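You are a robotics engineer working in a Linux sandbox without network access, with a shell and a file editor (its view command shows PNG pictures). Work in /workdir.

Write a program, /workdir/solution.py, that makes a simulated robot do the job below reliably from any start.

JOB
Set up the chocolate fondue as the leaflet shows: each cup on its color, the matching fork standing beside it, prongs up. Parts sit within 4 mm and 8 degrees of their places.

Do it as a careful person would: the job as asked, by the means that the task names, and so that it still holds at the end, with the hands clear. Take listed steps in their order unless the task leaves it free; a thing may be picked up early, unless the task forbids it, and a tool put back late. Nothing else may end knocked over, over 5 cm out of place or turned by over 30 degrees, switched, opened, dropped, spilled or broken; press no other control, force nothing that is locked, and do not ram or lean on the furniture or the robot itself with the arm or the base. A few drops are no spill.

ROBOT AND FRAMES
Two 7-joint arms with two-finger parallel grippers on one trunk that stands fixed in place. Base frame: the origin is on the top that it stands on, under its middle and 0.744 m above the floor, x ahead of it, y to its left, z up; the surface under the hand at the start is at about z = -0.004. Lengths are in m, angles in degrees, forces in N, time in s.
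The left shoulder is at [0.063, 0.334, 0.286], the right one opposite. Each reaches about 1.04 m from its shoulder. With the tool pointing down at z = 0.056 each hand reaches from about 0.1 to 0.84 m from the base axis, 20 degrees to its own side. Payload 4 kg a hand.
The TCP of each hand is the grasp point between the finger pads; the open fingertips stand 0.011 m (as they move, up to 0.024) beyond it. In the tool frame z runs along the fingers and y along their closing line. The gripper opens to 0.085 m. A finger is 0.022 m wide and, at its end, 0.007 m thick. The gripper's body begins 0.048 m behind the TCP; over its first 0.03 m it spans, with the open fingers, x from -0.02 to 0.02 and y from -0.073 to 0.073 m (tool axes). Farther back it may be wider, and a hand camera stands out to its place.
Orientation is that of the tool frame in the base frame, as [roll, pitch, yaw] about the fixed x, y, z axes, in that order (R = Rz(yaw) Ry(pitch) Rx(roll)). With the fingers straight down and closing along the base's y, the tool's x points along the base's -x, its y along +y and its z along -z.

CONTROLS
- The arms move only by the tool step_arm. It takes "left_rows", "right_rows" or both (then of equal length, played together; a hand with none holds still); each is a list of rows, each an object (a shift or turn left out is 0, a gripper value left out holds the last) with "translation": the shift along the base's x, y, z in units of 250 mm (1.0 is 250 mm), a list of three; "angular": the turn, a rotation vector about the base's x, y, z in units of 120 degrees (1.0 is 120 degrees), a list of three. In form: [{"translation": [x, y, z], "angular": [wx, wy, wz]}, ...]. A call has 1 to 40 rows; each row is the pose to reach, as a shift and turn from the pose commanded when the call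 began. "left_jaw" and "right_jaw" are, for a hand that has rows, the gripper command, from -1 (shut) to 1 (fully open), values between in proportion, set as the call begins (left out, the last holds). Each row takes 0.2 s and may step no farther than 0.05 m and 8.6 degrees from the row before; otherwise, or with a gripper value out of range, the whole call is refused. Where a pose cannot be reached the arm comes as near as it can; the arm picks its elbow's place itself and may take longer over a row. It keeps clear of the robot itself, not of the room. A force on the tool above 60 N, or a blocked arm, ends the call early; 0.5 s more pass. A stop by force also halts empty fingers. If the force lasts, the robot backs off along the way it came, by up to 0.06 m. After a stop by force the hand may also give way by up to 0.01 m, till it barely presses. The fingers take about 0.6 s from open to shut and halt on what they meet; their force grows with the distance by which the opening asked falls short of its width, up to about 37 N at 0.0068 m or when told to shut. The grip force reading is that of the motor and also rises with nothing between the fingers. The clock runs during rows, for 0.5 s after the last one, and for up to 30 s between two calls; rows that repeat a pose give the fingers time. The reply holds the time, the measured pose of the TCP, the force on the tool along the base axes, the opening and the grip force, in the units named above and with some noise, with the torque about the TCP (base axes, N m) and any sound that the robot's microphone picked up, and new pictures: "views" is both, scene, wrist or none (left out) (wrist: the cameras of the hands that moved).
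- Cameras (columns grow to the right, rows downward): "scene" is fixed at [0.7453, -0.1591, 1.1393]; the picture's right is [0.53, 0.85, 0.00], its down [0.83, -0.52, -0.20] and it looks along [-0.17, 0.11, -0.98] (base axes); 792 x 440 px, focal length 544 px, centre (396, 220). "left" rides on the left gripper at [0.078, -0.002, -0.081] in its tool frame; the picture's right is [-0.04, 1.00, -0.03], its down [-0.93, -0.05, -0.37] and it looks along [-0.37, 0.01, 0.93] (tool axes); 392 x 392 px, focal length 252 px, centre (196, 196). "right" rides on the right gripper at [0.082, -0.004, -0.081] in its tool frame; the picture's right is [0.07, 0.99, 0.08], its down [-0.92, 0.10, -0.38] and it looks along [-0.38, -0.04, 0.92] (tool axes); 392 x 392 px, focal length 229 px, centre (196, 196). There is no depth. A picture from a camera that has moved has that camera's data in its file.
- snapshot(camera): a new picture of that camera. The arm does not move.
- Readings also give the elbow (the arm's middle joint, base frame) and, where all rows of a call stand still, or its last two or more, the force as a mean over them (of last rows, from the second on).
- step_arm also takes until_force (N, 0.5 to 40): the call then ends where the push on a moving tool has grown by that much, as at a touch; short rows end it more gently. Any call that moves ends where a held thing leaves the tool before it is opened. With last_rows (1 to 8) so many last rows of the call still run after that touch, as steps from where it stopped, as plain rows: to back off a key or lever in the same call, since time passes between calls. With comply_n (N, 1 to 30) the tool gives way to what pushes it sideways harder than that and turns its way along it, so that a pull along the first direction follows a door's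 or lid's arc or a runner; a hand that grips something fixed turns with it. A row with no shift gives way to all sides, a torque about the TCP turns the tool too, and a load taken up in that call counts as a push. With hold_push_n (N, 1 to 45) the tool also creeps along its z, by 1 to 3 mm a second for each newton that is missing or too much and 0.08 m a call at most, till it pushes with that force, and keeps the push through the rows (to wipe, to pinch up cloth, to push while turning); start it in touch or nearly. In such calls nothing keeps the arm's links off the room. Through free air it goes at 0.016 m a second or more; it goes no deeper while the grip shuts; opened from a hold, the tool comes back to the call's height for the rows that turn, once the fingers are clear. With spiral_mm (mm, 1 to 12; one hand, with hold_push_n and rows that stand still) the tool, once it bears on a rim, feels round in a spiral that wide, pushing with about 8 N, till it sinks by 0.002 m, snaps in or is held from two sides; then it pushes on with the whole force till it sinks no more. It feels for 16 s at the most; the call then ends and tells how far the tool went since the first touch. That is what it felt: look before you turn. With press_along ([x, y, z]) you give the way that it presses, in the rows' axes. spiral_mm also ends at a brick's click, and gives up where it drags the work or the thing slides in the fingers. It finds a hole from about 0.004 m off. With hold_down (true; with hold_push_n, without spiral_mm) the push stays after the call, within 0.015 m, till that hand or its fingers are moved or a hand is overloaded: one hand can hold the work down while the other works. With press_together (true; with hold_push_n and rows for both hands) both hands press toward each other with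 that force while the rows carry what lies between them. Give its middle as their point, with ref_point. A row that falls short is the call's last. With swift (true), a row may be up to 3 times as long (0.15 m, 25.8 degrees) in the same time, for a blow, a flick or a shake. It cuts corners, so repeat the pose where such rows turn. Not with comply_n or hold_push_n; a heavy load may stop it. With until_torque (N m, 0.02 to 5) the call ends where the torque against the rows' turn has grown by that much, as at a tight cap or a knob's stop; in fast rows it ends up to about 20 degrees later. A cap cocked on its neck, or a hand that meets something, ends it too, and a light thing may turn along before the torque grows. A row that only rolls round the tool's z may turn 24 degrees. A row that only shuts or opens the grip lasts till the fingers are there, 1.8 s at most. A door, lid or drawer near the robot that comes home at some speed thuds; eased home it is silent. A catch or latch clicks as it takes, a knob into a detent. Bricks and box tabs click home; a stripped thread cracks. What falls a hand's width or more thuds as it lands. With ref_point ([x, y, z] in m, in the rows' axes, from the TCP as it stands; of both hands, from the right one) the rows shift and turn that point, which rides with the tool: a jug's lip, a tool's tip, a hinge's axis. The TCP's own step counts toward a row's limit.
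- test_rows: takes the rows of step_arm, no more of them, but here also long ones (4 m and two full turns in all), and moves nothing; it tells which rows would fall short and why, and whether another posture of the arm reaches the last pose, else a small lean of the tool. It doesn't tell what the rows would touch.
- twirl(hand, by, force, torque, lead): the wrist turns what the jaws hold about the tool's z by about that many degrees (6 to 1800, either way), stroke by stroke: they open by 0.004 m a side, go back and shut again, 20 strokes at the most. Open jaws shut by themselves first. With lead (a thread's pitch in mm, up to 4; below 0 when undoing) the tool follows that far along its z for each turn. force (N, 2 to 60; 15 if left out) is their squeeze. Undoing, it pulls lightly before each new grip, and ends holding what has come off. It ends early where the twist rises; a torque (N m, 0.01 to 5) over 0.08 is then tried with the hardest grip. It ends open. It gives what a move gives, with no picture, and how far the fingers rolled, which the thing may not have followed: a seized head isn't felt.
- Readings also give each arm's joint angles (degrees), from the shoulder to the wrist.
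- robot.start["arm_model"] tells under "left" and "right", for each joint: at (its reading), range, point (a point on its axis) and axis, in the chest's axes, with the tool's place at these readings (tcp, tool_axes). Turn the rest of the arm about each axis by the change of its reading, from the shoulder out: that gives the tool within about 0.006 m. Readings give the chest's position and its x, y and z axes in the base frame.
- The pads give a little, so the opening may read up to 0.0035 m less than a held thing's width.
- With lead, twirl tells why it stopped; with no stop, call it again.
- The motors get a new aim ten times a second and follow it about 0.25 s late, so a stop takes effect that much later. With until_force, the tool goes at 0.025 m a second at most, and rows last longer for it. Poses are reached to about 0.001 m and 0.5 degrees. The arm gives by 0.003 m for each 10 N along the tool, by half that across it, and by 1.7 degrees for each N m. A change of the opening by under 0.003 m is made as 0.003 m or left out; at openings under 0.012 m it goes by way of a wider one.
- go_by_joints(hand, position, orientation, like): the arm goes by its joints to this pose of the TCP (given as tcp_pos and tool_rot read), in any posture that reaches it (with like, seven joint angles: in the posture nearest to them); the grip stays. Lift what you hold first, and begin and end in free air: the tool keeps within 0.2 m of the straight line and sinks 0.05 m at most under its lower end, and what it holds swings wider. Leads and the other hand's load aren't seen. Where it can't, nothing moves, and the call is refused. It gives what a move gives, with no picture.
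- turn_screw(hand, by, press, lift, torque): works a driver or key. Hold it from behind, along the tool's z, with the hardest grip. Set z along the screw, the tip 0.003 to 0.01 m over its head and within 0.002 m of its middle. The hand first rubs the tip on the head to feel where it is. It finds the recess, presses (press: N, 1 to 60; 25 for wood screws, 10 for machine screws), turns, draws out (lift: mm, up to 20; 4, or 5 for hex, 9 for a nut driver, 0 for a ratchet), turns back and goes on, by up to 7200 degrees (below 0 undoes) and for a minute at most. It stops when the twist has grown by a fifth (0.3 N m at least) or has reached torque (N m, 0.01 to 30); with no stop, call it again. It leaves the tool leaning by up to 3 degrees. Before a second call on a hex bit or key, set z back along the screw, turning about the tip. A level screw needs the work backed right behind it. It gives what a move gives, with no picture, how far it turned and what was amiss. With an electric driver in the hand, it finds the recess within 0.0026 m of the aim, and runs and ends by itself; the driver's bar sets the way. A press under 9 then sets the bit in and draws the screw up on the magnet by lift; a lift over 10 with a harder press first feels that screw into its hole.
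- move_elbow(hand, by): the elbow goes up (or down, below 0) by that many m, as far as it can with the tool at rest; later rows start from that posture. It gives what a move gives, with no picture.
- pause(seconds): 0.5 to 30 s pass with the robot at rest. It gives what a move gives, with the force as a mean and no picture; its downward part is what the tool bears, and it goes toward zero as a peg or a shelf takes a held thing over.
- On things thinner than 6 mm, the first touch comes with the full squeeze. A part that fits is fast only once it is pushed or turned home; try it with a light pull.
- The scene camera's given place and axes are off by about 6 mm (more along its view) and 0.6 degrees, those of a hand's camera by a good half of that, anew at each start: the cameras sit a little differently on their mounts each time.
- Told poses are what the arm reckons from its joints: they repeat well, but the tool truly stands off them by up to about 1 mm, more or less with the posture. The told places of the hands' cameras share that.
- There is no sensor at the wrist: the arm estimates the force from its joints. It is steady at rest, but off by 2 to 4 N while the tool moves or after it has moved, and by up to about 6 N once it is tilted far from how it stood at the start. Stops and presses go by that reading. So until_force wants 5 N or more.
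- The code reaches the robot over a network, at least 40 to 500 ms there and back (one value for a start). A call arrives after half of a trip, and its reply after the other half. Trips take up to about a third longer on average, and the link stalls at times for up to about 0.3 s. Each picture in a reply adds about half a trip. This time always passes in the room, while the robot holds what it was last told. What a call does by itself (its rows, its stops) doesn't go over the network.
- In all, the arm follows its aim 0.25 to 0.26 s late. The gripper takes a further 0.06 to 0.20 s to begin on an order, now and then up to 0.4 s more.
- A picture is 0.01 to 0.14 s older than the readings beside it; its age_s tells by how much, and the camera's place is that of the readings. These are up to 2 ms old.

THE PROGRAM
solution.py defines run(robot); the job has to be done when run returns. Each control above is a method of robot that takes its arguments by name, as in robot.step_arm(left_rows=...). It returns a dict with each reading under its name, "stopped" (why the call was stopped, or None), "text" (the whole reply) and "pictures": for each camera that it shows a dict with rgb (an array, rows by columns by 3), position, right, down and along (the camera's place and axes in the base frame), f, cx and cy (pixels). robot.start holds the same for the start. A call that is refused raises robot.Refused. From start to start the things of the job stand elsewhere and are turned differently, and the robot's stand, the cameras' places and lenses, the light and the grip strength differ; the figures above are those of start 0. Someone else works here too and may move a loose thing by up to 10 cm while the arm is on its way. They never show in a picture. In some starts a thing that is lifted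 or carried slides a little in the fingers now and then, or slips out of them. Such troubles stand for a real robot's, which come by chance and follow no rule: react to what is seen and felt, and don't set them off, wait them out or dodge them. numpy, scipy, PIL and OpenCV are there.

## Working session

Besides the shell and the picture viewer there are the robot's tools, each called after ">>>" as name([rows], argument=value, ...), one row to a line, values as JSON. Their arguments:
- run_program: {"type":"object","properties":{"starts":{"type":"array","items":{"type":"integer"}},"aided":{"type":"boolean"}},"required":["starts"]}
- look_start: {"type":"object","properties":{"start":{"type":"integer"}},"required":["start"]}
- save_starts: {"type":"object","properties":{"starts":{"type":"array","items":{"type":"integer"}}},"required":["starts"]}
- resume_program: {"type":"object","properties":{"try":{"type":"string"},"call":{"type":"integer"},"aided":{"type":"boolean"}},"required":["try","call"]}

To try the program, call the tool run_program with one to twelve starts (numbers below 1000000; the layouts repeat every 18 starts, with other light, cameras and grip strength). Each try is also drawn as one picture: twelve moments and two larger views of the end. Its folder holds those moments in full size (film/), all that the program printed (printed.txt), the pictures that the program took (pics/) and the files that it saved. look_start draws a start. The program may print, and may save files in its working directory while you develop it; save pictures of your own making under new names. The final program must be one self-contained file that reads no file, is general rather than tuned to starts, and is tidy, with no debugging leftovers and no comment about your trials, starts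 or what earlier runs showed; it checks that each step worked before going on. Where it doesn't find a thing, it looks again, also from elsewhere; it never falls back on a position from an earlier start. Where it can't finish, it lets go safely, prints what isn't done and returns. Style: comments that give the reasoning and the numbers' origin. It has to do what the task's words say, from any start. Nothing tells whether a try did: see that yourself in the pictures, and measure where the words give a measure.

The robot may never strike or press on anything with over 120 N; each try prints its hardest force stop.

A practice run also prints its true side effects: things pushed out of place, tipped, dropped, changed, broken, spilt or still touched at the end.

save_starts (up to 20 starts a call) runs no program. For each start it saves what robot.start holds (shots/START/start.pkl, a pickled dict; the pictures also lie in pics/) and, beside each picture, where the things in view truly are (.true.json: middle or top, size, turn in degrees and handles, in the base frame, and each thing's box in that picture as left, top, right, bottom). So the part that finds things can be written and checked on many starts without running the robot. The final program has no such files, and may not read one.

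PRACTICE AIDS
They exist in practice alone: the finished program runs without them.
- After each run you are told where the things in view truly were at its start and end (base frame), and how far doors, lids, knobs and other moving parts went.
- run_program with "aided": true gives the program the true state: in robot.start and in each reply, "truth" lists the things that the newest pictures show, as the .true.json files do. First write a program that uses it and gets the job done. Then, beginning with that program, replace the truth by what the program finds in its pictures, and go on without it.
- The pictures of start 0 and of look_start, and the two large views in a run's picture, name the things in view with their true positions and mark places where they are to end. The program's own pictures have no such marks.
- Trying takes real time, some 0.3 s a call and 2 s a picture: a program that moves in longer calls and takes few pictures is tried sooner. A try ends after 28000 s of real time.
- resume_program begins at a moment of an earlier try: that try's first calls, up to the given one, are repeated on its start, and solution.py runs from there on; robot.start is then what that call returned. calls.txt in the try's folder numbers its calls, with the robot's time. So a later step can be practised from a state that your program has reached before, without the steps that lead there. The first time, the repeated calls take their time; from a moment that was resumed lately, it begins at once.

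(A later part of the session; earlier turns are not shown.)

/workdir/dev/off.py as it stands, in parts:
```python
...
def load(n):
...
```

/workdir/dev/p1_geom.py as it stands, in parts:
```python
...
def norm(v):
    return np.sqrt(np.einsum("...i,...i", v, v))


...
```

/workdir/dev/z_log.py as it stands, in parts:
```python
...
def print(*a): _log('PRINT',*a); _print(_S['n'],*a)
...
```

>>> run_program(starts=[0,5], aided=true)

```text
start 0: the program ran to its end; ended at 1686 s after 740 calls; force stops 2, the hardest at 60 N; side effects: none; picture: runs/014_start0/film.png
truly, at the start (base frame, m): fondue board middle [0.512, -0.063, 0.007], turned -24.0 degrees; candle holder middle [0.53, 0.091, 0.004], turned 85.0 degrees; tea light middle [0.597, 0.061, 0.004], turned 54.0 degrees; stand post middle [0.596, 0.295, 0.04], turned 171.0 degrees; stand post middle [0.557, 0.303, 0.04], turned 159.0 degrees; stand post middle [0.593, 0.361, 0.04], turned -64.0 degrees; stand post middle [0.545, 0.347, 0.04], turned -121.0 degrees; pot rest middle [0.459, 0.339, 0.011], turned -102.0 degrees; fondue pot middle [0.46, 0.209, 0.029], turned -109.0 degrees; red dipping cup middle [0.636, 0.243, 0.017], turned 45.0 degrees; red fondue fork middle [0.404, -0.41, 0.006], turned -103.0 degrees; orange dipping cup middle [0.566, -0.438, 0.017], turned -83.0 degrees; orange fondue fork middle [0.433, -0.292, 0.006], turned 71.0 degrees; yellow dipping cup middle [0.665, 0.319, 0.017], turned 39.0 degrees; yellow fondue fork middle [0.387, -0.484, 0.006], turned -103.0 degrees; green dipping cup middle [0.555, -0.515, 0.017], turned 15.0 degrees
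truly, at the end (base frame, m): fondue board middle [0.512, -0.063, 0.007], turned -24.0 degrees; candle holder middle [0.511, -0.063, 0.021], turned 123.0 degrees; tea light middle [0.512, -0.063, 0.029], turned 46.0 degrees; stand post middle [0.596, 0.295, 0.04], turned 171.0 degrees; stand post middle [0.557, 0.303, 0.04], turned 159.0 degrees; stand post middle [0.571, -0.042, 0.044], turned -103.0 degrees; stand post middle [0.455, -0.087, 0.044], turned -128.0 degrees; pot rest middle [0.516, -0.07, 0.082], turned -130.0 degrees; fondue pot middle [0.512, -0.106, 0.081], turned -7.0 degrees; red dipping cup middle [0.44, 0.036, 0.03], turned 67.0 degrees; red fondue fork middle [0.404, -0.411, 0.006], turned -103.0 degrees; orange dipping cup middle [0.415, -0.02, 0.03], turned -2.0 degrees; orange fondue fork middle [0.433, -0.292, 0.006], turned 71.0 degrees; yellow dipping cup middle [0.39, -0.076, 0.03], turned -46.0 degrees; yellow fondue fork middle [0.39, -0.485, 0.006], turned -103.0 degrees; green dipping cup middle [0.634, -0.05, 0.03], turned 52.0 degrees
179 post: it is no longer where it was
189 post: it is no longer where it was
199 post: it is no longer where it was
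209 post: it is no longer where it was
219 post: it is no longer where it was
229 post: it is no longer where it was
229 not done: post
252 post: it is no longer where it was
277 post: it is no longer where it was
284 post: no hand can take it
291 post: no hand can take it
298 post: no hand can take it
305 post: no hand can take it
312 post: no hand can take it
312 not done: post
425 red fork: stopped in row 3 (right hand): the arm was blocked (hand on something outside); the commanded pose is now the measured one
452 red fork: stopped in row 2 (right hand): the arm was blocked (hand on something outside); the commanded pose is now the measured one
479 red fork: stopped in row 3 (right hand): the arm was blocked (hand on something outside); the commanded pose is now the measured one
506 red fork: stopped in row 2 (right hand): the force on the tool passed its limit at 60 N (the readings are from after the stop); the commanded pose is now the measured one
533 red fork: stopped in row 2 (right hand): the force on the tool passed its limit at 60 N (the readings are from after the stop); the commanded pose is now the measured one
560 red fork: stopped in row 2 (right hand): the arm was blocked (hand on something outside); the commanded pose is now the measured one
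560 not done: red fork
560 orange fork: no hand can take it
567 orange fork: no hand can take it
574 orange fork: no hand can take it
581 orange fork: no hand can take it
588 orange fork: no hand can take it
595 orange fork: no hand can take it
595 not done: orange fork
605 yellow fork: there is no clear way
625 yellow fork: there is no clear way
645 yellow fork: there is no clear way
665 yellow fork: there is no clear way
685 yellow fork: there is no clear way
705 yellow fork: there is no clear way
705 not done: yellow fork
calls 740 clock 1686.0 cpu 139

start 5: the program ran to its end; ended at 2330 s after 1110 calls; force stops 0; side effects: none; picture: runs/014_start5/film.png
truly, at the start (base frame, m): fondue board middle [0.462, -0.02, 0.004], turned 87.0 degrees; candle holder middle [0.545, 0.243, 0.005], turned 90.0 degrees; tea light middle [0.565, 0.305, 0.004], turned 95.0 degrees; stand post middle [0.593, 0.363, 0.038], turned 108.0 degrees; stand post middle [0.552, 0.371, 0.038], turned -112.0 degrees; stand post middle [0.6, 0.404, 0.038], turned 28.0 degrees; stand post middle [0.559, 0.412, 0.038], turned -143.0 degrees; pot rest middle [0.448, 0.408, 0.008], turned -101.0 degrees; fondue pot middle [0.425, 0.272, 0.027], turned -97.0 degrees; red dipping cup middle [0.657, 0.317, 0.015], turned 91.0 degrees; red fondue fork middle [0.456, -0.37, 0.003], turned -96.0 degrees; orange dipping cup middle [0.619, -0.355, 0.015], turned -50.0 degrees; orange fondue fork middle [0.467, -0.258, 0.003], turned 92.0 degrees; yellow dipping cup middle [0.675, 0.376, 0.015], turned 18.0 degrees; yellow fondue fork middle [0.448, -0.443, 0.003], turned -96.0 degrees; green dipping cup middle [0.616, -0.443, 0.015], turned 9.0 degrees
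truly, at the end (base frame, m): fondue board middle [0.399, -0.096, 0.004], turned 89.0 degrees; candle holder middle [0.4, -0.096, 0.019], turned 29.0 degrees; stand post middle [0.594, 0.368, 0.038], turned 108.0 degrees; stand post middle [0.356, -0.048, 0.042], turned 160.0 degrees; stand post middle [0.446, -0.14, 0.042], turned -12.0 degrees; stand post middle [0.545, 0.437, 0.002], turned -96.0 degrees; pot rest middle [0.403, -0.091, 0.078], turned 90.0 degrees; fondue pot middle [0.428, -0.091, 0.104], turned 90.0 degrees; red dipping cup middle [0.333, -0.206, 0.029], turned 0.0 degrees; red fondue fork middle [0.437, -0.505, 0.003], turned 82.0 degrees; orange dipping cup middle [0.396, -0.208, 0.029], turned 9.0 degrees; orange fondue fork middle [0.397, -0.256, 0.093], turned 89.0 degrees; yellow dipping cup middle [0.46, -0.209, 0.029], turned -13.0 degrees; yellow fondue fork middle [0.437, -0.517, 0.003], turned -92.0 degrees; green dipping cup middle [0.339, 0.017, 0.029], turned 84.0 degrees; green fondue fork middle [0.439, -0.493, 0.003], turned 7.0 degrees
177 post: it is no longer where it was
184 post: no hand can take it
191 post: no hand can take it
198 post: no hand can take it
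205 post: no hand can take it
212 post: no hand can take it
212 not done: post
348 post: it does not go in
369 post: it is no longer where it was
391 post: it is no longer where it was
413 post: it is no longer where it was
435 post: it is no longer where it was
467 post: it does not sit right
467 not done: post
490 rest: the board is not to be found
513 rest: the arm fell short
536 rest: the arm fell short
595 purple fork: it has slipped out
631 purple fork: the fingers met something
645 purple fork: the fingers met something
659 purple fork: the fingers met something
673 purple fork: the fingers met something
687 purple fork: the fingers met something
687 not done: purple fork
690 blue fork: it is no longer where it was
741 blue fork: it is not to be found
785 blue fork: it is not to be found
829 blue fork: it is not to be found
873 blue fork: it is not to be found
917 blue fork: it is not to be found
917 not done: blue fork
920 green fork: it is no longer where it was
927 green fork: no hand can take it
934 green fork: no hand can take it
941 green fork: no hand can take it
948 green fork: no hand can take it
955 green fork: no hand can take it
955 not done: green fork
958 yellow fork: it is no longer where it was
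972 yellow fork: the fingers met something
987 yellow fork: the fingers met something
1001 yellow fork: the fingers met something
1015 yellow fork: the fingers met something
1030 yellow fork: the fingers met something
1030 not done: yellow fork
1030 orange fork: no hand can take it
1057 red fork: it is no longer where it was
1064 red fork: no hand can take it
1071 red fork: no hand can take it
1078 red fork: no hand can take it
1085 red fork: no hand can take it
1092 red fork: no hand can take it
1092 not done: red fork
calls 1110 clock 2330.0 cpu 183
```

```bash
cd /workdir; cut -c1-150 runs/014_start0/log.txt | awk '$1<=190' | head -150
```

```text
  49   106 calibrate [ 0.511  -0.062   0.0187] -23.7 0.9504 0.89
  49   106   find red cup [0.6, 0.3, 0.16] [0.635 0.244 0.017]
  49   106   find orange cup [0.55, 0.09, 0.09] [ 0.565 -0.436  0.018]
  49   106   find yellow cup [0.52, 0.29, 0.11] [0.666 0.319 0.016]
  49   106   find green cup [0.65, 0.11, 0.11] [ 0.555 -0.514  0.018]
  49   106   find blue cup [0.67, 0.27, 0.14] [0.637 0.175 0.017]
  49   106   find purple cup [0.68, 0.09, 0.09] [ 0.563 -0.323  0.017]
  49   106   find post [0.7, 0.62, 0.6] [0.545 0.346 0.039]
  49   106   find post [0.7, 0.64, 0.62] [0.545 0.346 0.039]
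  49   106   find post [0.7, 0.64, 0.62] [0.545 0.346 0.039]
  49   106   find post [0.7, 0.64, 0.62] [0.545 0.346 0.039]
  49   106   find rest [0.57, 0.32, 0.31] [0.458 0.34  0.011]
  49   106   find pot [0.71, 0.39, 0.38] [0.482 0.201 0.03 ]
  49   106   find red fork [0.74, 0.62, 0.61] [ 0.451 -0.42   0.004]
  49   106   find orange fork [0.7, 0.57, 0.57] [ 0.385 -0.275  0.004]
  49   106   find yellow fork [0.6, 0.52, 0.51] [ 0.435 -0.495  0.002]
  49   106   find green fork [0.83, 0.7, 0.68] [ 0.46  -0.383  0.005]
  49   106   find blue fork [0.76, 0.66, 0.65] [ 0.443 -0.457  0.005]
  49   106   find purple fork [0.75, 0.65, 0.63] [ 0.372 -0.326  0.005]
  49   106   find tea light [0.76, 0.67, 0.58] [0.596 0.061 0.004]
  49   106   find holder [0.73, 0.51, 0.5] [0.529 0.092 0.003]
  49   106   find leaflet [0.22, 0.21, 0.21] [0.087 0.131 0.115]
  49   106   find narrow tray [0.61, 0.23, 0.18] [ 0.451 -0.395  0.006]
  49   106   find wide tray [0.74, 0.41, 0.41] [0.536 0.265 0.003]
  49   106   find block [0.56, 0.37, 0.23] [0.579 0.318 0.007]
  49   106 TAKE red cup left [0.635 0.244 0.017] tilt 0
  53   141   fit take 0.50 v1 [-0.1 -0.2  0.1] [ 0.   0.  -0.4]
  53   141     red cup err[-1.3  0.9 -0. ] tilt 0/0 yaw -0/45
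  55   146   feel left -0.1 [-0.3 -0.1]
  56   148   shut 0.0473
  57   149   took 0.0473
  60   153   fit check_grip 0.40 v1 [ 0.4 -0.   0.6] [0.  0.1 0. ]
  60   153   fit check_grip 0.51 v1 [ 3.3 -0.  -1.1] [-0.  -1.1  0. ]
  60   153     grip 0.0473 err[-0.5  0.2 -0.2] tilt 0/0 yaw 21/66
  60   153   fit fit_board 0.82 v1 [0.7 0.1 0.1] [0.  0.  0.1]
  62   157   feel left 3.6 [0.1 0.5]
  65   159   fit inspect 0.53 v1 [ 0.6  0.  -0.2] [-0.9  0.3 -0.1]
  65   159     red cup err[-0.5  0.7  0. ] tilt 1/0 yaw 21/67
  65   159   inspect red cup True 0.32
  65   159 TAKE orange cup right [ 0.565 -0.436  0.017] tilt 0
  69   167   fit take 0.50 v1 [ 0.2  0.6 -0. ] [0.  0.  0.1]
  69   167     orange cup err[-1.   2.1 -0.1] tilt 0/0 yaw 0/-83
  71   172   feel left -0.0 [0.  0.4]
  72   174   shut 0.0491
  73   175   took 0.0491
  76   179   fit check_grip 0.57 v1 [ 0.5 -0.3  0.1] [0.  0.1 0. ]
  76   179   fit check_grip 0.61 v1 [ 2.9 -0.3 -1. ] [ 0.  -2.4 -0. ]
  76   179     grip 0.0491 err[-0.8  0.3 -0.7] tilt 0/0 yaw 81/-2
  76   179   fit fit_board 0.92 v1 [-0.2 -0.1 -0.1] [0. 0. 0.]
  78   183   feel left 3.9 [ 0.2 -0.1]
  81   185   fit inspect 0.56 v1 [-0.7  0.5  0.5] [ 0.  -0.4  0.1]
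  81   185     orange cup err[-1.8  1.1  0.8] tilt 1/0 yaw 82/-2
  81   185   inspect orange cup True 0.23
  81   185 TAKE yellow cup left [0.666 0.319 0.017] tilt 0
  85   192   fit take 0.54 v1 [-2.  2.  0.] [0.  0.  0.2]
  85   192     yellow cup err[-1.1  2.2 -0.1] tilt 0/0 yaw 0/39
  87   198   feel left -0.3 [-0.   0.4]
  88   199   shut 0.0468
  89   201   took 0.0468
  92   204   fit check_grip 0.44 v1 [ 0.4 -0.2  0.3] [ 0.   0.2 -0. ]
  92   204   fit check_grip 0.58 v1 [ 3.4  0.1 -1.6] [-0.  -0.1 -0. ]
  92   204     grip 0.0468 err[ 0.2  1.5 -0.4] tilt 0/0 yaw -83/-46
  92   204   fit fit_board 0.61 v1 [0.4 0.1 0. ] [0.  0.  0.1]
  94   208   feel left 3.7 [-0.1  0.5]
  97   211   fit inspect 0.71 v1 [ 0.3 -0.9  0.7] [-0.6  1.5 -0.1]
  97   211     yellow cup err[-0.1  0.4  1. ] tilt 2/0 yaw -84/-46
  97   211   inspect yellow cup True 0.27
  97   211 TAKE green cup right [ 0.555 -0.514  0.017] tilt 0
 101   218   fit take 0.56 v1 [-0.5  0.1  0. ] [0.  0.  0.2]
 101   218     green cup err[-0.8  1.  -0.1] tilt 0/0 yaw 0/15
 103   223   feel left -0.2 [ 0.3 -0.2]
 104   225   shut 0.0481
 105   226   took 0.0481
 108   230   fit check_grip 0.32 v1 [-0.1 -0.2 -0.2] [ 0. -0.  0.]
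 108   230   fit check_grip 0.34 v1 [ 2.3 -0.  -3.3] [ 0.   2.7 -0. ]
 108   230     grip 0.0481 err[-1.8  0.3 -0.4] tilt 0/1 yaw 36/51
 108   230   fit fit_board 0.89 v1 [0.2 0.1 0. ] [ 0.  0. -0.]
 110   234   feel left 4.0 [-0.2 -0.1]
 113   236   fit inspect 0.51 v1 [-0.2  0.4 -0.1] [-0.4 -0.3  0.2]
 113   236     green cup err[-1.6  1.3  0.1] tilt 1/0 yaw 37/52
 113   236   inspect green cup True 0.09
 113   236 TAKE blue cup left [0.637 0.175 0.017] tilt 0
 117   243   fit take 0.51 v1 [-0.2 -0.4  0.1] [0.  0.  0.1]
 117   243     blue cup 
 119   248   feel left -0.5 [-0.3  0.1]
 120   250   shut 0.0468
 121   251   took 0.0468
 124   255   fit check_grip 0.53 v1 [ 0.4  0.1 -0.1] [-0.  0.  0.]
 124   255   fit check_grip 0.52 v1 [ 2.3  0.1 -1.3] [-0.  -1.6 -0. ]
 124   255     grip 0.0468 
 124   255   fit fit_board 0.83 v1 [0.4 0.1 0. ] [ 0.   0.  -0.1]
 126   259   feel left 4.0 [0.  0.3]
 129   262   fit inspect 0.62 v1 [0.6 0.6 0.5] [-1.1  0.2  0. ]
 129   262     blue cup 
 129   262   inspect blue cup True 0.32
 129   262 TAKE purple cup right [ 0.563 -0.323  0.017] tilt 0
 133   269   fit take 0.52 v1 [-0.9  0.4  0. ] [0.  0.  0.1]
 133   269     purple cup 
 135   275   feel left 0.4 [0.4 0.2]
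 136   276   shut 0.0476
 137   278   took 0.0476
 140   281   fit check_grip 0.44 v1 [ 0.5 -0.   0.1] [ 0.   0.2 -0. ]
 140   281   fit check_grip 0.55 v1 [ 3.4 -0.1 -2. ] [ 0.  -0.6  0. ]
 140   281     grip 0.0476 
 140   281   fit fit_board 0.86 v1 [0.  0.2 0.1] [ 0.  0. -0.]
 142   285   feel left 3.3 [ 0.2 -0.1]
 145   287   fit inspect 0.56 v1 [-0.6  0.9  0.3] [ 0.6 -0.2 -0. ]
 145   287     purple cup 
 145   287   inspect purple cup True 0.27
 145   287 TAKE holder left [0.529 0.092 0.004] tilt 0
 149   294   fit take 0.74 v1 [ 0.4 -0.5 -0. ] [ 0.   0.  -0.4]
 149   294     holder err[-0.7  0.4 -0. ] tilt 0/0 yaw -0/85
 151   300   feel left -0.1 [-0.4  0.7]
 152   301   shut 0.0429
 153   302   took 0.0429
 156   307   fit check_grip 0.63 v1 [-0.8 -0.2 -0.4] [-0.  -0.2 -0. ]
 156   307   fit check_grip 0.64 v1 [-1.4 -0.1  0.7] [-0.  -1.1  0. ]
 156   307     grip 0.0429 err[-0.4  0.5  0.2] tilt 0/0 yaw 36/122
 156   307   fit fit_board 0.65 v1 [0.3 0.2 0.2] [ 0.  0. -0.]
 158   311   feel left 4.1 [-0.2  0.2]
 161   313   fit inspect 0.74 v1 [-0.1 -0.6 -0.2] [0.3 0.5 0.4]
 161   313     holder err[-0.1 -0.3 -0.1] tilt 1/0 yaw 37/123
 161   313   inspect holder True 0.1
 161   313 TAKE tea light left [0.596 0.061 0.003] tilt 0
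 164   317   fit take 0.77 v1 [0.2 0.2 0. ] [ 0.   0.  -0.2]
 164   317     tea light err[-0.9  0.4 -0.7] tilt 0/0 yaw -0/54
 166   323   feel left 0.2 [0.6 0.1]
 167   324   shut 0.0335
 168   325   took 0.0335
 171   328   fit check_grip 0.57 v1 [-0.2  0.1  0. ] [-0.  -0.1  0. ]
 171   328   fit check_grip 0.69 v1 [-2.9  0.5  7. ] [-0.1 -6.5 -0. ]
 171   328     grip 0.0335 err[-0.2  0.9 -0.8] tilt 0/0 yaw -8/47
 171   328   fit fit_board 0.66 v1 [ 0.2  0.  -0.7] [ 0.  0. -0.]
 173   332   feel left 10.5 [ 0.2 -0.5]
 176   334   fit inspect 0.82 v1 [-1.2  2.2  0.3] [ 1.1  0.5 -0. ]
 176   334     tea light err[-1.8  2.7 -5.4] tilt 1/0 yaw -9/46
 176   334   inspect tea light True 0.46
 176   334 TAKE post left [0.545 0.346 0.04 ] tilt 0
 179   338   fit take 0.00 v1 [0. 0. 0.] [0. 0. 0.]
 179   338     post err[-0.5 -1.1 -0.4] tilt 0/0 yaw 0/-121
 179   338 PRINT post: it is no longer where it was
 186   353   find post [0.79, 0.74, 0.51] [0.544 0.347 0.04 ]
 186   353   find post [0.46, 0.44, 0.43] [0.399 0.373 0.006]
 186   353 TAKE post left [0.544 0.347 0.04 ] tilt 0
 189   364   fit take 0.00 v1 [0. 0. 0.] [0. 0. 0.]
 189   364     post err[-0.8 -0.  -0.4] tilt 0/0 yaw 0/-121
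 189   364 PRINT post: it is no longer where it was
```

View /workdir/runs/014_start5/film.png

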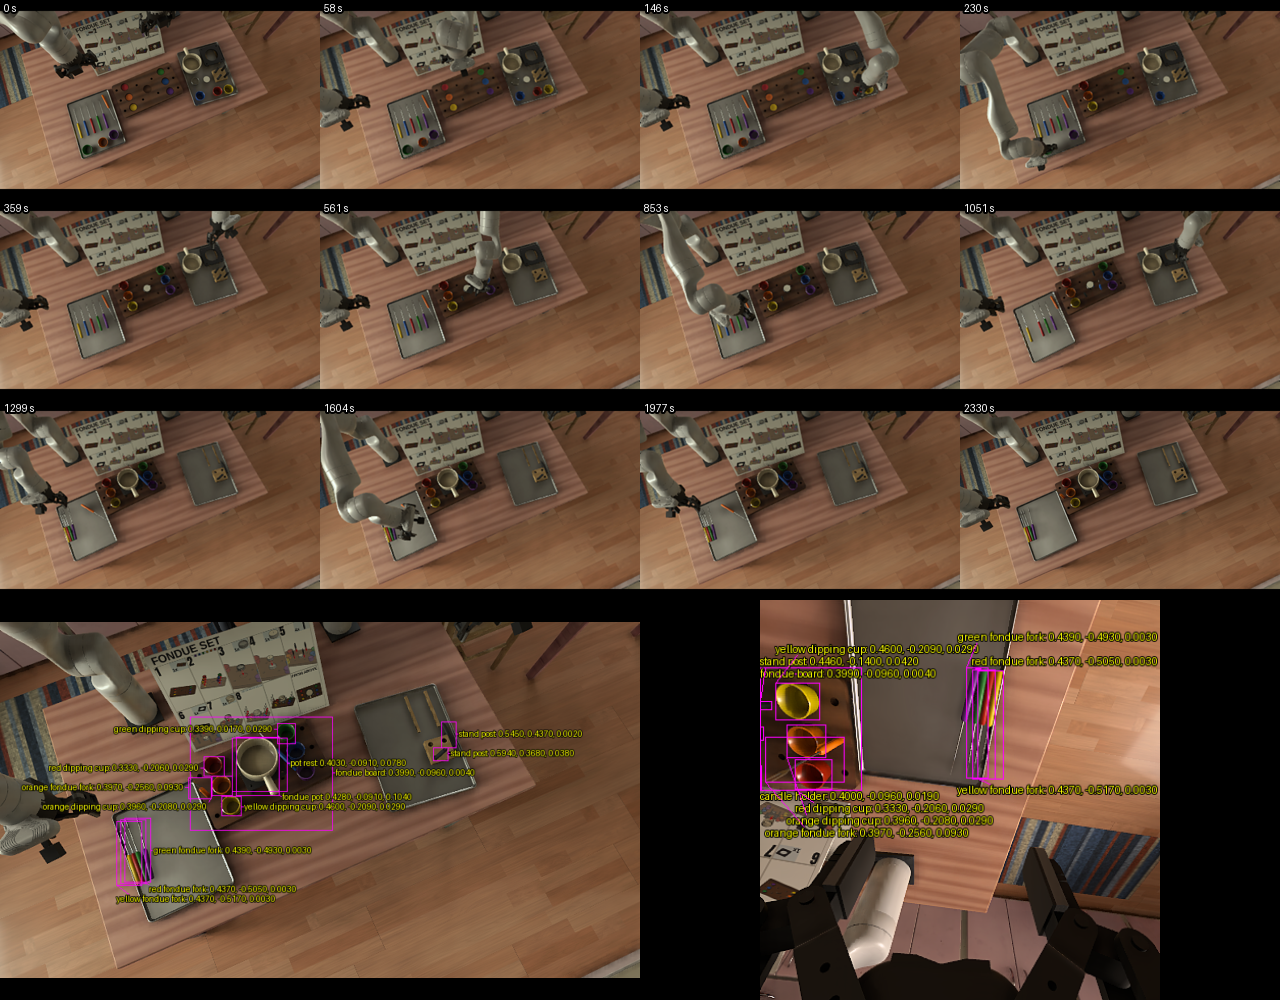

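```bash
cd /workdir && cut -c1-130 runs/014_start5/log.txt | awk '($1>=212 && $1<=300) || ($1>=340 && $1<=372) || ($1>=435 && $1<=640)' | grep -v "feel left 2[01]" | head -190
```

```text
 212   446   find post [0.4, 0.25, 0.25] [0.605 0.354 0.038]
 212   446   find post [0.48, 0.44, 0.42] [0.446 0.468 0.007]
 212   446 PRINT post: no hand can take it
 212   446 PRINT not done: post
 212   446 TAKE post left [0.6   0.404 0.039] tilt 0
 215   455   fit take 0.59 v1 [ 0.7  0.3 -0. ] [ 0.   0.  -0.1]
 215   455     post err[0.3 0.6 0.9] tilt 0/0 yaw -0/28
 217   460   feel left -0.3 [0.3 0.1]
 218   462   shut 0.012
 219   463   took 0.012
 222   467   fit check_grip 0.36 v1 [ 0.  -0.1  0.1] [-0.  -0.1  0. ]
 222   467   fit check_grip 0.36 v1 [-3.  -0.   3.1] [-0.   0.8  0. ]
 222   467     grip 0.012 err[ 0.1  0.7 -0.1] tilt 0/0 yaw -48/-20
 222   467   fit fit_board 0.88 v1 [ 0.2 -0.5  0.2] [0. 0. 0.]
 224   471   feel left 3.5 [-0.4 -0.1]
 227   474   fit inspect 0.23 v1 [-0.3  1.2  0. ] [ 1.1 -1.  -0. ]
 227   474     post err[-0.8  2.1  0.9] tilt 1/0 yaw -48/-19
 227   474   inspect post False 0.03
 235   494   fit inspect 0.43 v3 [-0.1 -0.2  0.2] [ 0.3 -0.7  0. ]
 235   494     post err[-0.6  0.7  1.1] tilt 1/0 yaw -48/-19
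 235   494   inspect post True 0.09
 235   494 TAKE post left [0.551 0.371 0.039] tilt 0
 239   502   fit take 0.64 v1 [ 0.6  0.4 -0. ] [ 0.   0.  -0.1]
 239   502     post err[-0.7  0.3  0.9] tilt 0/0 yaw -0/-112
 241   508   feel left -0.6 [-0.2 -0. ]
 242   509   shut 0.012
 243   510   took 0.012
 247   515   fit check_grip 0.46 v1 [-0.1  0.1  0.1] [-0.  -0.2  0. ]
 247   515   fit check_grip 0.46 v1 [-2.   0.1  2.1] [-0.  -0.1  0. ]
 247   515     grip 0.012 err[-0.1  0.7  1. ] tilt 0/0 yaw -93/155
 247   515   fit fit_board 0.78 v1 [ 0.3 -0.1  0.2] [ 0.  0. -0.]
 249   520   feel left 3.7 [-0.  -0.2]
 252   522   fit inspect 0.36 v1 [-0.2 -0.   0. ] [-0.1  0.1  0. ]
 252   522     post err[-0.3  0.4  0.9] tilt 0/0 yaw -93/155
 252   522   inspect post True 0.05
 252   522 TAKE post left [0.559 0.412 0.039] tilt 0
 255   526   fit take 0.54 v1 [ 2.6  1.2 -0. ] [ 0.   0.  -0.1]
 255   526     post err[2.2 1.2 0.8] tilt 0/0 yaw -0/-143
 257   532   feel left 0.4 [ 0.3 -0. ]
 258   533   shut 0.012
 259   534   took 0.012
 263   539   fit check_grip 0.33 v1 [0.1 0.1 0.1] [-0. -0. -0.]
 263   539   fit check_grip 0.49 v1 [-4.9 -0.   4.2] [  0.  -14.8   0. ]
 263   539     grip 0.012 err[-10.5   6.5  -2.3] tilt 15/0 yaw -49/169
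 263   539   fit fit_board 0.90 v1 [-0.1 -0.4  0.2] [ 0.  0. -0.]
 266   546   feel left 13.6 [-0.3 -0.1]
 267   547   feel left 13.6 [0. 0.]
 270   551   feel left 13.5 [-0.   0.2]
 271   552   feel left 13.5 [-0.1  0.1]
 274   556   feel left 13.3 [-0.1  0.1]
 275   557   feel left 13.5 [ 0.5 -0.3]
 278   561   feel left 13.4 [ 0.1 -0.3]
 279   563   feel left 13.4 [-0.1 -0.1]
 282   567   feel left 13.3 [0.2 0.4]
 283   568   feel left 13.3 [ 0.4 -0.3]
 286   572   feel left 13.4 [ 0.2 -0.2]
 287   573   feel left 13.3 [ 0.2 -0.1]
 290   577   feel left 13.3 [-0.1 -0. ]
 291   579   feel left 13.2 [ 0.7 -0.3]
 294   583   feel left 13.3 [-0.4  0.2]
 295   584   feel left 13.3 [ 0.2 -0.1]
 298   588   feel left 13.2 [0.3 0.1]
 299   590   feel left 13.2 [0. 0.]
 340   645 SET_DOWN [ 0.561  0.413 -0.003]
 344   650   fit check_grip 0.43 v1 [-0.3 -0.2 -0.3] [ 0.  -0.1  0. ]
 344   650   fit check_grip 0.42 v1 [-2.3 -0.1  1.4] [ 0.  -0.3  0. ]
 344   650     grip 0.012 err[-10.1   5.5  -6.5] tilt 0/15 yaw -45/173
 346   654   feel left 15.3 [ 0.2 -0.2]
 348   656 PRINT post: it does not go in
 355   669   find post [0.21, 0.21, 0.17] [0.493 0.361 0.039]
 355   669   find post [0.37, 0.34, 0.32] [0.493 0.459 0.006]
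 365   684   find post [0.47, 0.4, 0.22] [ 0.271 -0.254  0.039]
 365   684   find post [0.54, 0.52, 0.51] [ 0.443 -0.223  0.004]
 365   684 TAKE post right [ 0.443 -0.223  0.004] tilt 40
 369   699   fit take 0.00 v1 [ 0.1  1.1 -0. ] [-0.   0.   0.2]
 369   699     post err[ -62.8 -153.2  -38.3] tilt 90/0 yaw -6/-19
 369   699 PRINT post: it is no longer where it was
 435   848   fit take 0.07 v1 [ 1.3  2.  -0. ] [ 0.   0.  -0.3]
 435   848     post err[  13.9 -161.   -39.5] tilt 90/0 yaw -6/-19
 435   848 PRINT post: it is no longer where it was
 442   862   find post [0.05, 0.05, 0.03] [ 0.535 -0.335  0.039]
 442   862   find post [0.49, 0.38, 0.37] [ 0.497 -0.408  0.005]
 442   862 TAKE post right [ 0.497 -0.408  0.003] tilt 28
 445   871   fit take 0.46 v1 [1.5 1.  0. ] [-0.  -0.  -0.1]
 445   871     post err[  -7.7 -338.3  -39. ] tilt 90/0 yaw 174/-19
 447   876   feel left -0.3 [ 0.3 -0.4]
 448   877   shut 0.012
 449   878   took 0.012
 453   889   fit check_grip 0.01 v1 [-0.  0.  0.] [-0. -0.  0.]
 453   889   fit check_grip 0.01 v1 [-0.4  0.   0.8] [-0.  -0.8  0. ]
 453   889     grip 0.0116 err[91.2 -4.8 61.3] tilt 0/0 yaw 132/155
 453   889   fit fit_board 0.42 v1 [ 0.  -0.4 -0.2] [ 0.  0. -0.]
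 455   893   feel left 10.1 [ 0.3 -0. ]
 456   894   feel left 10.1 [ 0.2 -0.1]
 459   897   fit inspect 0.02 v1 [-0.7 -0.6  0. ] [-0.1  0.1 -0. ]
 459   897     post err[91.4 -5.5  0.9] tilt 0/0 yaw 132/155
 459   897   inspect post False 0.23
 467   916   fit inspect 0.05 v3 [ 0.9 -1.8 -0. ] [-0.1 -0.   0. ]
 467   916     post err[ 6.1 90.3  0.8] tilt 0/0 yaw 132/-19
 467   916   inspect post False 0.23
 467   916 PRINT post: it does not sit right
 467   916 PRINT not done: post
 467   916 TAKE rest left [0.447 0.408 0.009] tilt 0
 470   920   fit take 0.73 v1 [ 0.6  0.1 -0.1] [ 0.  0. -0.]
 470   920     rest err[-0.5 -0.   0.9] tilt 0/0 yaw 79/-101
 472   925   feel left 0.1 [-0.1  0.3]
 473   926   shut 0.0204
 474   928   took 0.0204
 477   932   fit check_grip 0.22 v1 [ 0.1 -0.  -0. ] [-0. -0.  0.]
 477   932   fit check_grip 0.36 v1 [-1.6 -0.1  4.8] [-0.   3.9  0. ]
 477   932     grip 0.0204 err[ 0.1 -0.5  0.2] tilt 0/0 yaw -3/177
 477   932   fit fit_board 0.02 v1 [-0.  -0.2 -0. ] [0. 0. 0.]
 477   932   fit sight_board 0.00 v1 [-0.2 -0.1 -0. ] [0. 0. 0.]
 477   932 FIND_BOARD
 483   948   fit fit_board 0.09 v3 [-7.9  4.   0. ] [ 0.   0.  -0.4]
 483   948   fit fit_board 0.13 v3 [-4.8 -9.3  0. ] [ 0.   0.  -1.6]
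 483   948 SET_DOWN [0.447 0.408 0.005]
 486   952   fit check_grip 0.52 v1 [ 0.1 -0.3 -0.4] [ 0.1  0.  -0. ]
 486   952   fit check_grip 0.52 v1 [ 0.2 -0.2 -0.9] [ 0.   0.3 -0. ]
 486   952     grip 0.0204 err[0.7 0.5 1. ] tilt 0/1 yaw 79/-100
 488   957   feel left 6.9 [0.7 0.1]
 490   960 PRINT rest: the board is not to be found
 497   978   find rest [0.63, 0.25, 0.24] [0.447 0.407 0.009]
 497   978 TAKE rest left [0.447 0.407 0.009] tilt 0
 500   983   fit take 0.70 v1 [ 0.3  0.2 -0. ] [0.  0.  0.2]
 500   983     rest err[ 0.1 -0.3 -0. ] tilt 0/1 yaw 80/-100
 502   988   feel left 0.1 [-0.1  0.2]
 503   989   shut 0.0204
 504   990   took 0.0204
 506   994 SET_DOWN [0.447 0.408 0.005]
 509   998   fit check_grip 0.58 v1 [ 0.1 -0.5 -0.5] [ 0.1 -0.2 -0. ]
 509   998   fit check_grip 0.55 v1 [ 0.5 -0.4 -0.7] [ 0.  -1.1 -0. ]
 509   998     grip 0.0204 err[-0.5  0.8  0.7] tilt 0/0 yaw 80/-101
 511  1003   feel left 6.8 [0.2 0.3]
 513  1005 PRINT rest: the arm fell short
 520  1024   find rest [0.63, 0.26, 0.22] [0.446 0.408 0.009]
 520  1024 TAKE rest left [0.446 0.408 0.009] tilt 0
 523  1029   fit take 0.73 v1 [0.  0.4 0. ] [0.  0.  0.2]
 523  1029     rest err[-0.5  0.1 -0. ] tilt 0/1 yaw 80/-101
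 525  1034   feel left -0.0 [0.3 0.1]
 526  1035   shut 0.0204
 527  1036   took 0.0204
 529  1040 SET_DOWN [0.447 0.408 0.005]
 532  1044   fit check_grip 0.38 v1 [-0.1 -0.2 -0.5] [ 0.  -0.2  0. ]
 532  1044   fit check_grip 0.45 v1 [ 1.4 -0.1 -2.9] [-0.   1.3 -0. ]
 532  1044     grip 0.0204 err[ 0.4 -0.5  0.9] tilt 0/0 yaw 79/-101
 534  1049   feel left 6.7 [0.5 0.3]
 536  1051 PRINT rest: the arm fell short
 543  1069   find rest [0.64, 0.26, 0.23] [0.446 0.408 0.009]
 543  1069 TAKE rest left [0.446 0.408 0.009] tilt 0
 546  1075   fit take 0.71 v1 [ 0.3  0.3 -0. ] [0.  0.  0.3]
 546  1075     rest err[-0.4  0.  -0. ] tilt 0/1 yaw 80/-101
 548  1080   feel left -0.1 [-0.  -0.2]
 549  1081   shut 0.0204
 550  1082   took 0.0204
 553  1086   fit check_grip 0.35 v1 [ 0.2 -0.2  0. ] [0. 0. 0.]
 553  1086   fit check_grip 0.46 v1 [-1.7 -0.1  5. ] [-0.   4.4 -0. ]
 553  1086     grip 0.0204 err[ 0.3 -0.5  0.6] tilt 1/1 yaw -3/177
 553  1086   fit fit_board 0.03 v1 [-0.3  0.3  0.1] [ 0.  0. -0.]
 553  1086   fit sight_board 0.00 v1 [-0.  0.  0.] [ 0.  0. -0.]
 553  1086 FIND_BOARD
 559  1103   fit fit_board 0.11 v3 [-8.2  3.6  0. ] [ 0.   0.  -0.7]
 559  1103   fit fit_board 0.65 v3 [-3.8 -8.9  0. ] [ 0.   0.  -3.8]
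 561  1110   fit check_grip 0.35 v1 [ 0.6 -0.4 -0.6] [0.1 0.2 0. ]
 561  1110   fit check_grip 0.46 v1 [-4.  -0.2  5.8] [ 0.   5.5 -0. ]
 561  1110     grip 0.0204 err[-0.4 -0.4  0.6] tilt 0/0 yaw -91/89
 561  1110   fit fit_board 0.82 v1 [ 0.1 -0.1 -0.2] [0. 0. 0.]
 563  1114   feel left 4.9 [-0.2  0.2]
 566  1117   fit inspect 0.58 v1 [0.6 1.8 0.1] [-1.1  0.  -0.3]
 566  1117     rest err[-0.4  1.6  0.8] tilt 1/0 yaw -91/89
 566  1117   inspect rest True 0.49
 566  1117 TAKE pot left [0.449 0.268 0.028] tilt 0
 569  1124   fit take 0.75 v1 [ 0.4  0.8 -0.1] [ 0.   0.  -0.3]
 569  1124     pot err[-0.1  0.7  0.8] tilt 0/0 yaw -99/-97
 571  1130   feel left -0.1 [-0.4 -0.3]
 572  1131   shut 0.004
 573  1132   took 0.004
 575  1139   fit check_grip 0.43 v1 [ 0.8  1.4 -0.4] [-1.2  0.2  0.4]
 575  1139   fit check_grip 0.41 v1 [ 2.   0.4 -1.1] [-2.2 -1.3  0.3]
 575  1139     grip 0.0036 err[ 0.  -0.5  0.9] tilt 1/2 yaw 89/89
 575  1139   fit fit_board 0.81 v1 [-0.2  0.   0. ] [ 0.   0.  -0.1]
 577  1143   feel left 0.3 [-0.1 -0.5]
 580  1145   fit inspect 0.48 v1 [ 1.   1.5 -2.2] [-0.   1.3 -1.4]
 580  1145     pot err[-1.2 -2.4  6.8] tilt 1/3 yaw 88/90
 580  1145   inspect pot True 0.62
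 580  1145 TAKE purple fork right [ 0.515 -0.303  0.003] tilt 28
 584  1158   fit take 0.44 v1 [-1.   0.7  0. ] [ 0.  -0.   4.5]
 584  1158     purple fork 
 586  1163   feel left -0.1 [0.3 0.4]
 587  1169   shut 0.0076
```

```bash
cd /workdir && cat > dev/moves.py <<'EOF'
import pickle,sys,numpy as np
R=pickle.load(open(sys.argv[1]+'/rec.pkl','rb')); pat=sys.argv[2].split(',') if sys.argv[2:] else ['']; K={}
for n,(name,k,rep) in enumerate(R):
    if isinstance(rep,str) or not rep['pictures']: continue
    for t in rep.get('truth') or []:
        if 'post' in t['name'] or not any(p in t['name'] for p in pat): continue
        o=K.get(t['name'])
        if o and np.linalg.norm(np.subtract(o[1]['centre'],t['centre']))>.0025: print(o[0],'->',n,t['name'],o[1]['centre'],t['centre'],t['yaw'],t['tilt'])
        K[t['name']]=n,t
print(sorted(K))
EOF
python3 dev/moves.py runs/014_start5 board,fork,tray | head -40; sed -n 445,480p runs/014_start5/calls.txt | cut -c1-200
```

```text
470 -> 477 fondue board [0.463, -0.02, 0.004] [0.409, -0.11, 0.004] 84.0 0
470 -> 477 red fondue fork [0.456, -0.37, 0.003] [0.442, -0.437, 0.003] 0.0 90
470 -> 477 orange fondue fork [0.467, -0.258, 0.003] [0.443, -0.313, 0.003] 94.0 90
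470 -> 477 yellow fondue fork [0.448, -0.443, 0.003] [0.441, -0.504, 0.003] -92.0 90
477 -> 479 fondue board [0.409, -0.11, 0.004] [0.399, -0.096, 0.004] 89.0 0
584 -> 593 red fondue fork [0.442, -0.437, 0.003] [0.438, -0.505, 0.003] 54.0 90
584 -> 593 orange fondue fork [0.443, -0.313, 0.003] [0.45, -0.336, 0.007] -55.0 87
584 -> 593 yellow fondue fork [0.441, -0.504, 0.003] [0.436, -0.516, 0.003] -92.0 90
1040 -> 1047 orange fondue fork [0.45, -0.336, 0.007] [0.401, -0.256, 0.154] 134.0 2
1047 -> 1052 orange fondue fork [0.401, -0.256, 0.154] [0.397, -0.256, 0.093] 134.0 0
['fondue board', 'orange fondue fork', 'red fondue fork', 'yellow fondue fork']
445 871.0 s snapshot
446 872.0 s step_arm
447 876.0 s step_arm
448 877.2 s step_arm
449 878.5 s step_arm
450 879.4 s step_arm
451 884.8 s go_by_joints
452 888.9 s go_by_joints
453 889.0 s snapshot
454 890.4 s step_arm
455 893.1 s step_arm
456 894.5 s step_arm
457 895.5 s step_arm
458 896.8 s step_arm
459 896.9 s snapshot
460 897.9 s step_arm
461 902.6 s go_by_joints
462 906.1 s go_by_joints
463 906.2 s snapshot
464 910.9 s go_by_joints
465 911.1 s snapshot
466 915.7 s go_by_joints
467 915.9 s snapshot
468 917.2 s step_arm
469 919.9 s go_by_joints
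470 920.0 s snapshot
471 921.0 s step_arm
472 925.3 s step_arm
473 926.5 s step_arm
474 927.6 s step_arm
475 928.6 s step_arm
476 931.8 s go_by_joints
477 932.0 s snapshot
478 938.7 s go_by_joints
479 938.9 s snapshot
480 943.5 s go_by_joints
```

```bash
cd /workdir && cut -c1-150 runs/014_start0/log.txt | awk '($1>=312 && $1<=432) || ($1>=595 && $1<=606) || $1>=705' | head -150
```

```text
 312   637   find post [0.33, 0.29, 0.26] [0.606 0.279 0.039]
 312   637   find post [0.55, 0.53, 0.51] [0.46  0.397 0.008]
 312   637 PRINT post: no hand can take it
 312   637 PRINT not done: post
 312   637 TAKE rest left [0.458 0.34  0.011] tilt 0
 315   647   fit take 0.58 v1 [ 0.3 -0.1 -0. ] [0. 0. 0.]
 315   647     rest err[-0.7  0.4  0.1] tilt 0/0 yaw 78/-102
 317   652   feel left -0.6 [-0.1 -0. ]
 318   653   shut 0.0195
 319   654   took 0.0195
 322   658   fit check_grip 0.28 v1 [-0.2 -0.2 -0.4] [ 0.  -0.1  0. ]
 322   658   fit check_grip 0.42 v1 [-1.8 -0.2  4. ] [0.  3.9 0. ]
 322   658     grip 0.0195 err[-1.3 -0.4  0.1] tilt 0/0 yaw 66/-114
 322   658   fit fit_board 0.77 v1 [ 0.5  0.1 -0. ] [0. 0. 0.]
 324   663   feel left 4.3 [ 0.2 -0.2]
 327   665   fit inspect 0.47 v1 [ 0.3  0.9 -0.3] [0.3 0.4 0.2]
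 327   665     rest err[-0.1  0.7 -0.6] tilt 1/0 yaw 67/-114
 327   665   inspect rest True 0.29
 327   665 TAKE pot right [0.482 0.201 0.029] tilt 0
 331   675   fit take 0.66 v1 [0.3 0.7 0.1] [0.  0.  0.1]
 331   675     pot err[-0.7  0.3  0.3] tilt 0/0 yaw -109/-109
 333   680   feel left 0.0 [-0.2 -0.4]
 334   682   shut 0.0036
 335   683   took 0.0036
 337   689   fit check_grip 0.57 v1 [ 0.3  1.5 -0.6] [-1.4  0.1 -0.1]
 337   689   fit check_grip 0.57 v1 [ 0.9  1.5 -0.6] [-1.4  0.2 -0.9]
 337   689     grip 0.0036 err[-0.9  0.1  0. ] tilt 1/1 yaw -23/-24
 337   689   fit fit_board 0.90 v1 [-0.  -0.1  0.2] [0. 0. 0.]
 339   692   feel left -0.2 [ 0.4 -0. ]
 342   694   fit inspect 0.48 v1 [ 2.1 -0.2 -1. ] [-1.   0.9  2.4]
 342   694     pot err[0.9 3.4 7.5] tilt 1/2 yaw -21/-23
 342   694   inspect pot True 0.67
 342   694 TAKE green fork right [ 0.46  -0.383  0.005] tilt 10
 346   701   fit take 0.82 v1 [ 0.5 -0.6  0. ] [-0. -0.  0.]
 346   701     green fork 
 348   707   feel left 0.3 [ 0.1 -0.1]
 349   708   shut 0.0112
 350   709   took 0.0112
 354   717   fit check_grip 0.61 v1 [-0.5 -0.2 -0.2] [0.  0.1 0.1]
 354   717   fit check_grip 0.65 v1 [-1.  -0.2 -0.7] [0.  1.  0.1]
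 354   717     grip 0.0112 
 354   717   fit fit_board 0.73 v1 [-0.4  0.3  0.1] [0. 0. 0.]
 356   722   feel left 3.8 [ 0.2 -0.2]
 359   725   fit inspect 0.60 v1 [-0.6 -1.5 -0. ] [-0.1  0.2  0.1]
 359   725     green fork 
 359   725   inspect green fork True 0.32
 359   725 TAKE blue fork right [ 0.443 -0.457  0.005] tilt 10
 366   746   fit take 0.86 v1 [0.4 0.2 0. ] [-0.  -0.  -0.1]
 366   746     blue fork 
 368   751   feel left 0.1 [ 0.2 -0.1]
 369   752   shut 0.0112
 370   753   took 0.0112
 376   772   fit check_grip 0.66 v1 [-0.3 -0.1 -0.1] [0.  0.1 0.1]
 376   772   fit check_grip 0.64 v1 [-0.2 -0.1 -1.1] [0.  1.  0.1]
 376   772     grip 0.0112 
 376   772   fit fit_board 0.77 v1 [-0.2  0.3  0.2] [ 0.   0.  -0.1]
 378   777   feel left 3.5 [0.2 0. ]
 381   779   fit inspect 0.67 v1 [-0.3 -1.1  0. ] [ 0.1 -0.   0. ]
 381   779     blue fork 
 381   779   inspect blue fork True 0.23
 381   779 TAKE purple fork right [ 0.372 -0.326  0.005] tilt 40
 387   792   fit take 0.73 v1 [-1.2 -1.   0.1] [ 0.  -0.   0.2]
 387   792     purple fork 
 389   797   feel left -0.0 [0.1 0.1]
 390   798   shut 0.0112
 391   799   took 0.0112
 396   810   fit check_grip 0.63 v1 [0.1 0.3 0. ] [ 0.1 -0.3  0.2]
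 396   810   fit check_grip 0.70 v1 [-3.8  0.3  4.4] [ 0.1 -0.6  0.2]
 396   810     grip 0.0112 
 396   810   fit fit_board 0.64 v1 [-0.1  0.2  0. ] [ 0.  0. -0.]
 398   814   feel left 2.6 [0.6 0.3]
 401   817   fit inspect 0.61 v1 [-0.6  0.7  0.2] [ 0. -0. -0.]
 401   817     purple fork 
 401   817   inspect purple fork True 0.28
 401   817 TAKE red fork right [ 0.451 -0.42   0.005] tilt 10
 408   835   fit take 0.84 v1 [ 0.5 -0.1 -0. ] [-0.  0. -0.]
 408   835     red fork err[-0.8  0.4 -0.7] tilt 90/90 yaw 167/-103
 410   840   feel left -0.4 [ 0.1 -0.2]
 411   841   shut 0.0112
 412   843   took 0.0112
 416   858 STOPPED step_arm stopped in row 3 (right hand): the arm was blocked (hand on something outside); the commanded pose is now the measured one
 416   858 SET_DOWN [ 0.491 -0.429  0.005]
 421   872   fit check_grip 0.54 v1 [-0.2  0.1 -0.1] [0.  0.  0.1]
 421   872   fit check_grip 0.55 v1 [ 0.3  0.1 -2.4] [ 0.  -2.2  0.1]
 421   872     grip 0.0112 err[-0.7  0.7 -0.5] tilt 90/90 yaw -41/-103
 423   876   feel left 5.8 [ 0.7 -0.2]
 425   879 PRINT red fork: stopped in row 3 (right hand): the arm was blocked (hand on something outside); the commanded pose is now the measured one
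 432   893   find red fork [0.83, 0.71, 0.64] [ 0.451 -0.421  0.005]
 432   893 TAKE red fork right [ 0.451 -0.421  0.005] tilt 10
 595  1358   find orange fork [0.79, 0.66, 0.62] [ 0.385 -0.275  0.005]
 595  1358 PRINT orange fork: no hand can take it
 595  1358 PRINT not done: orange fork
 595  1358 TAKE yellow fork right [ 0.435 -0.495  0.002] tilt 10
 598  1376   fit take 0.82 v1 [3.3 0.5 0.1] [-0.   0.   0.2]
 598  1376     yellow fork err[ 2.3 -0.  -3.8] tilt 90/90 yaw 168/-103
 600  1382   feel left 2.1 [ 0.2 -0.3]
 601  1383   shut 0.0112
 602  1384   took 0.0112
 602  1384 SET_DOWN [ 0.477 -0.504  0.002]
 603  1388   feel left 42.6 [ 0.5 -0.4]
 605  1391 PRINT yellow fork: there is no clear way
 705  1618 PRINT yellow fork: there is no clear way
 705  1618 PRINT not done: yellow fork
 705  1618 ALIGN green fork
 710  1632   feel left -0.7 [-0.3 -0.4]
 711  1633   shut 0.0021
 714  1638   aligned True
 714  1638 ALIGN blue fork
 718  1646   feel left -0.2 [-0.   0.2]
 719  1648   shut 0.0021
 722  1653   aligned True
 722  1653 ALIGN purple fork
 726  1660   feel left -0.4 [ 0.  -0.2]
 727  1662   shut 0.0021
 730  1667   aligned True
 737  1680   fit inspect 0.68 v3 [ 0.6 -0.1 -0.1] [0.1 0.1 0. ]
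 737  1680     red cup err[ 0.1  0.6 -0. ] tilt 1/0 yaw 21/67
 737  1680   inspect red cup True 0.46
 737  1680   fit inspect 0.63 v3 [ 0.1 -0.7  0.6] [-0.6  1.  -0. ]
 737  1680     orange cup err[-1.7  0.4  1.4] tilt 1/0 yaw 82/-2
 737  1680   inspect orange cup True 0.32
 737  1680   fit inspect 0.69 v3 [-0.   1.3  0.3] [-0.6  0.2 -0.1]
 737  1680     yellow cup err[-0.1  1.7  1.3] tilt 2/0 yaw -84/-46
 737  1680   inspect yellow cup True 0.35
 737  1680   fit inspect 0.69 v3 [1.5 1.2 1.4] [ 0.1 -0.1 -0. ]
 737  1680     green cup err[-0.1  2.5  1.5] tilt 1/0 yaw 37/52
 737  1680   inspect green cup True 0.58
 737  1680   fit inspect 0.73 v3 [ 0.4  0.9 -0.1] [-0.2  0.4 -0. ]
 737  1680     blue cup 
 737  1680   inspect blue cup True 0.53
 737  1680   fit inspect 0.76 v3 [2.6 0.6 0.4] [-0.5 -0.3 -0.1]
 737  1680     purple cup 
 737  1680   inspect purple cup True 0.71
 737  1680   fit inspect 0.00 v3 [ 0. -0. -0.] [0. 0. 0.]
 737  1680     holder err[-0.1  0.7 -0.1] tilt 1/0 yaw 37/123
 737  1680   inspect holder False 0.1
 737  1680   fit inspect 0.00 v3 [ 0. -0.  0.] [0. 0. 0.]
 737  1680     tea light err[-1.8  2.7 -5.4] tilt 1/0 yaw -9/46
 737  1680   inspect tea light False 0.46
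 737  1680   fit inspect 0.00 v3 [0. 0. 0.] [ 0. -0. -0.]
 737  1680     post err[-12.7  43.9  -0.4] tilt 0/0 yaw -0/159
 737  1680   inspect post False 88.92
 737  1680   fit inspect 0.00 v3 [ 0. -0. -0.] [0. 0. 0.]
 737  1680     post err[-1.9  2.8 -0.7] tilt 1/4 yaw -9/-128
 737  1680   inspect post False 0.09
 737  1680   fit inspect 0.00 v3 [ 0. -0. -0.] [0. 0. 0.]
 737  1680     post err[-2.4  2.2 -0.8] tilt 1/4 yaw -39/-103
 737  1680   inspect post False 0.1
 737  1680   fit inspect 0.00 v3 [0. 0. 0.] [0. 0. 0.]
 737  1680     post err[-97.4  94.4 -34.6] tilt 90/0 yaw -11/159
```

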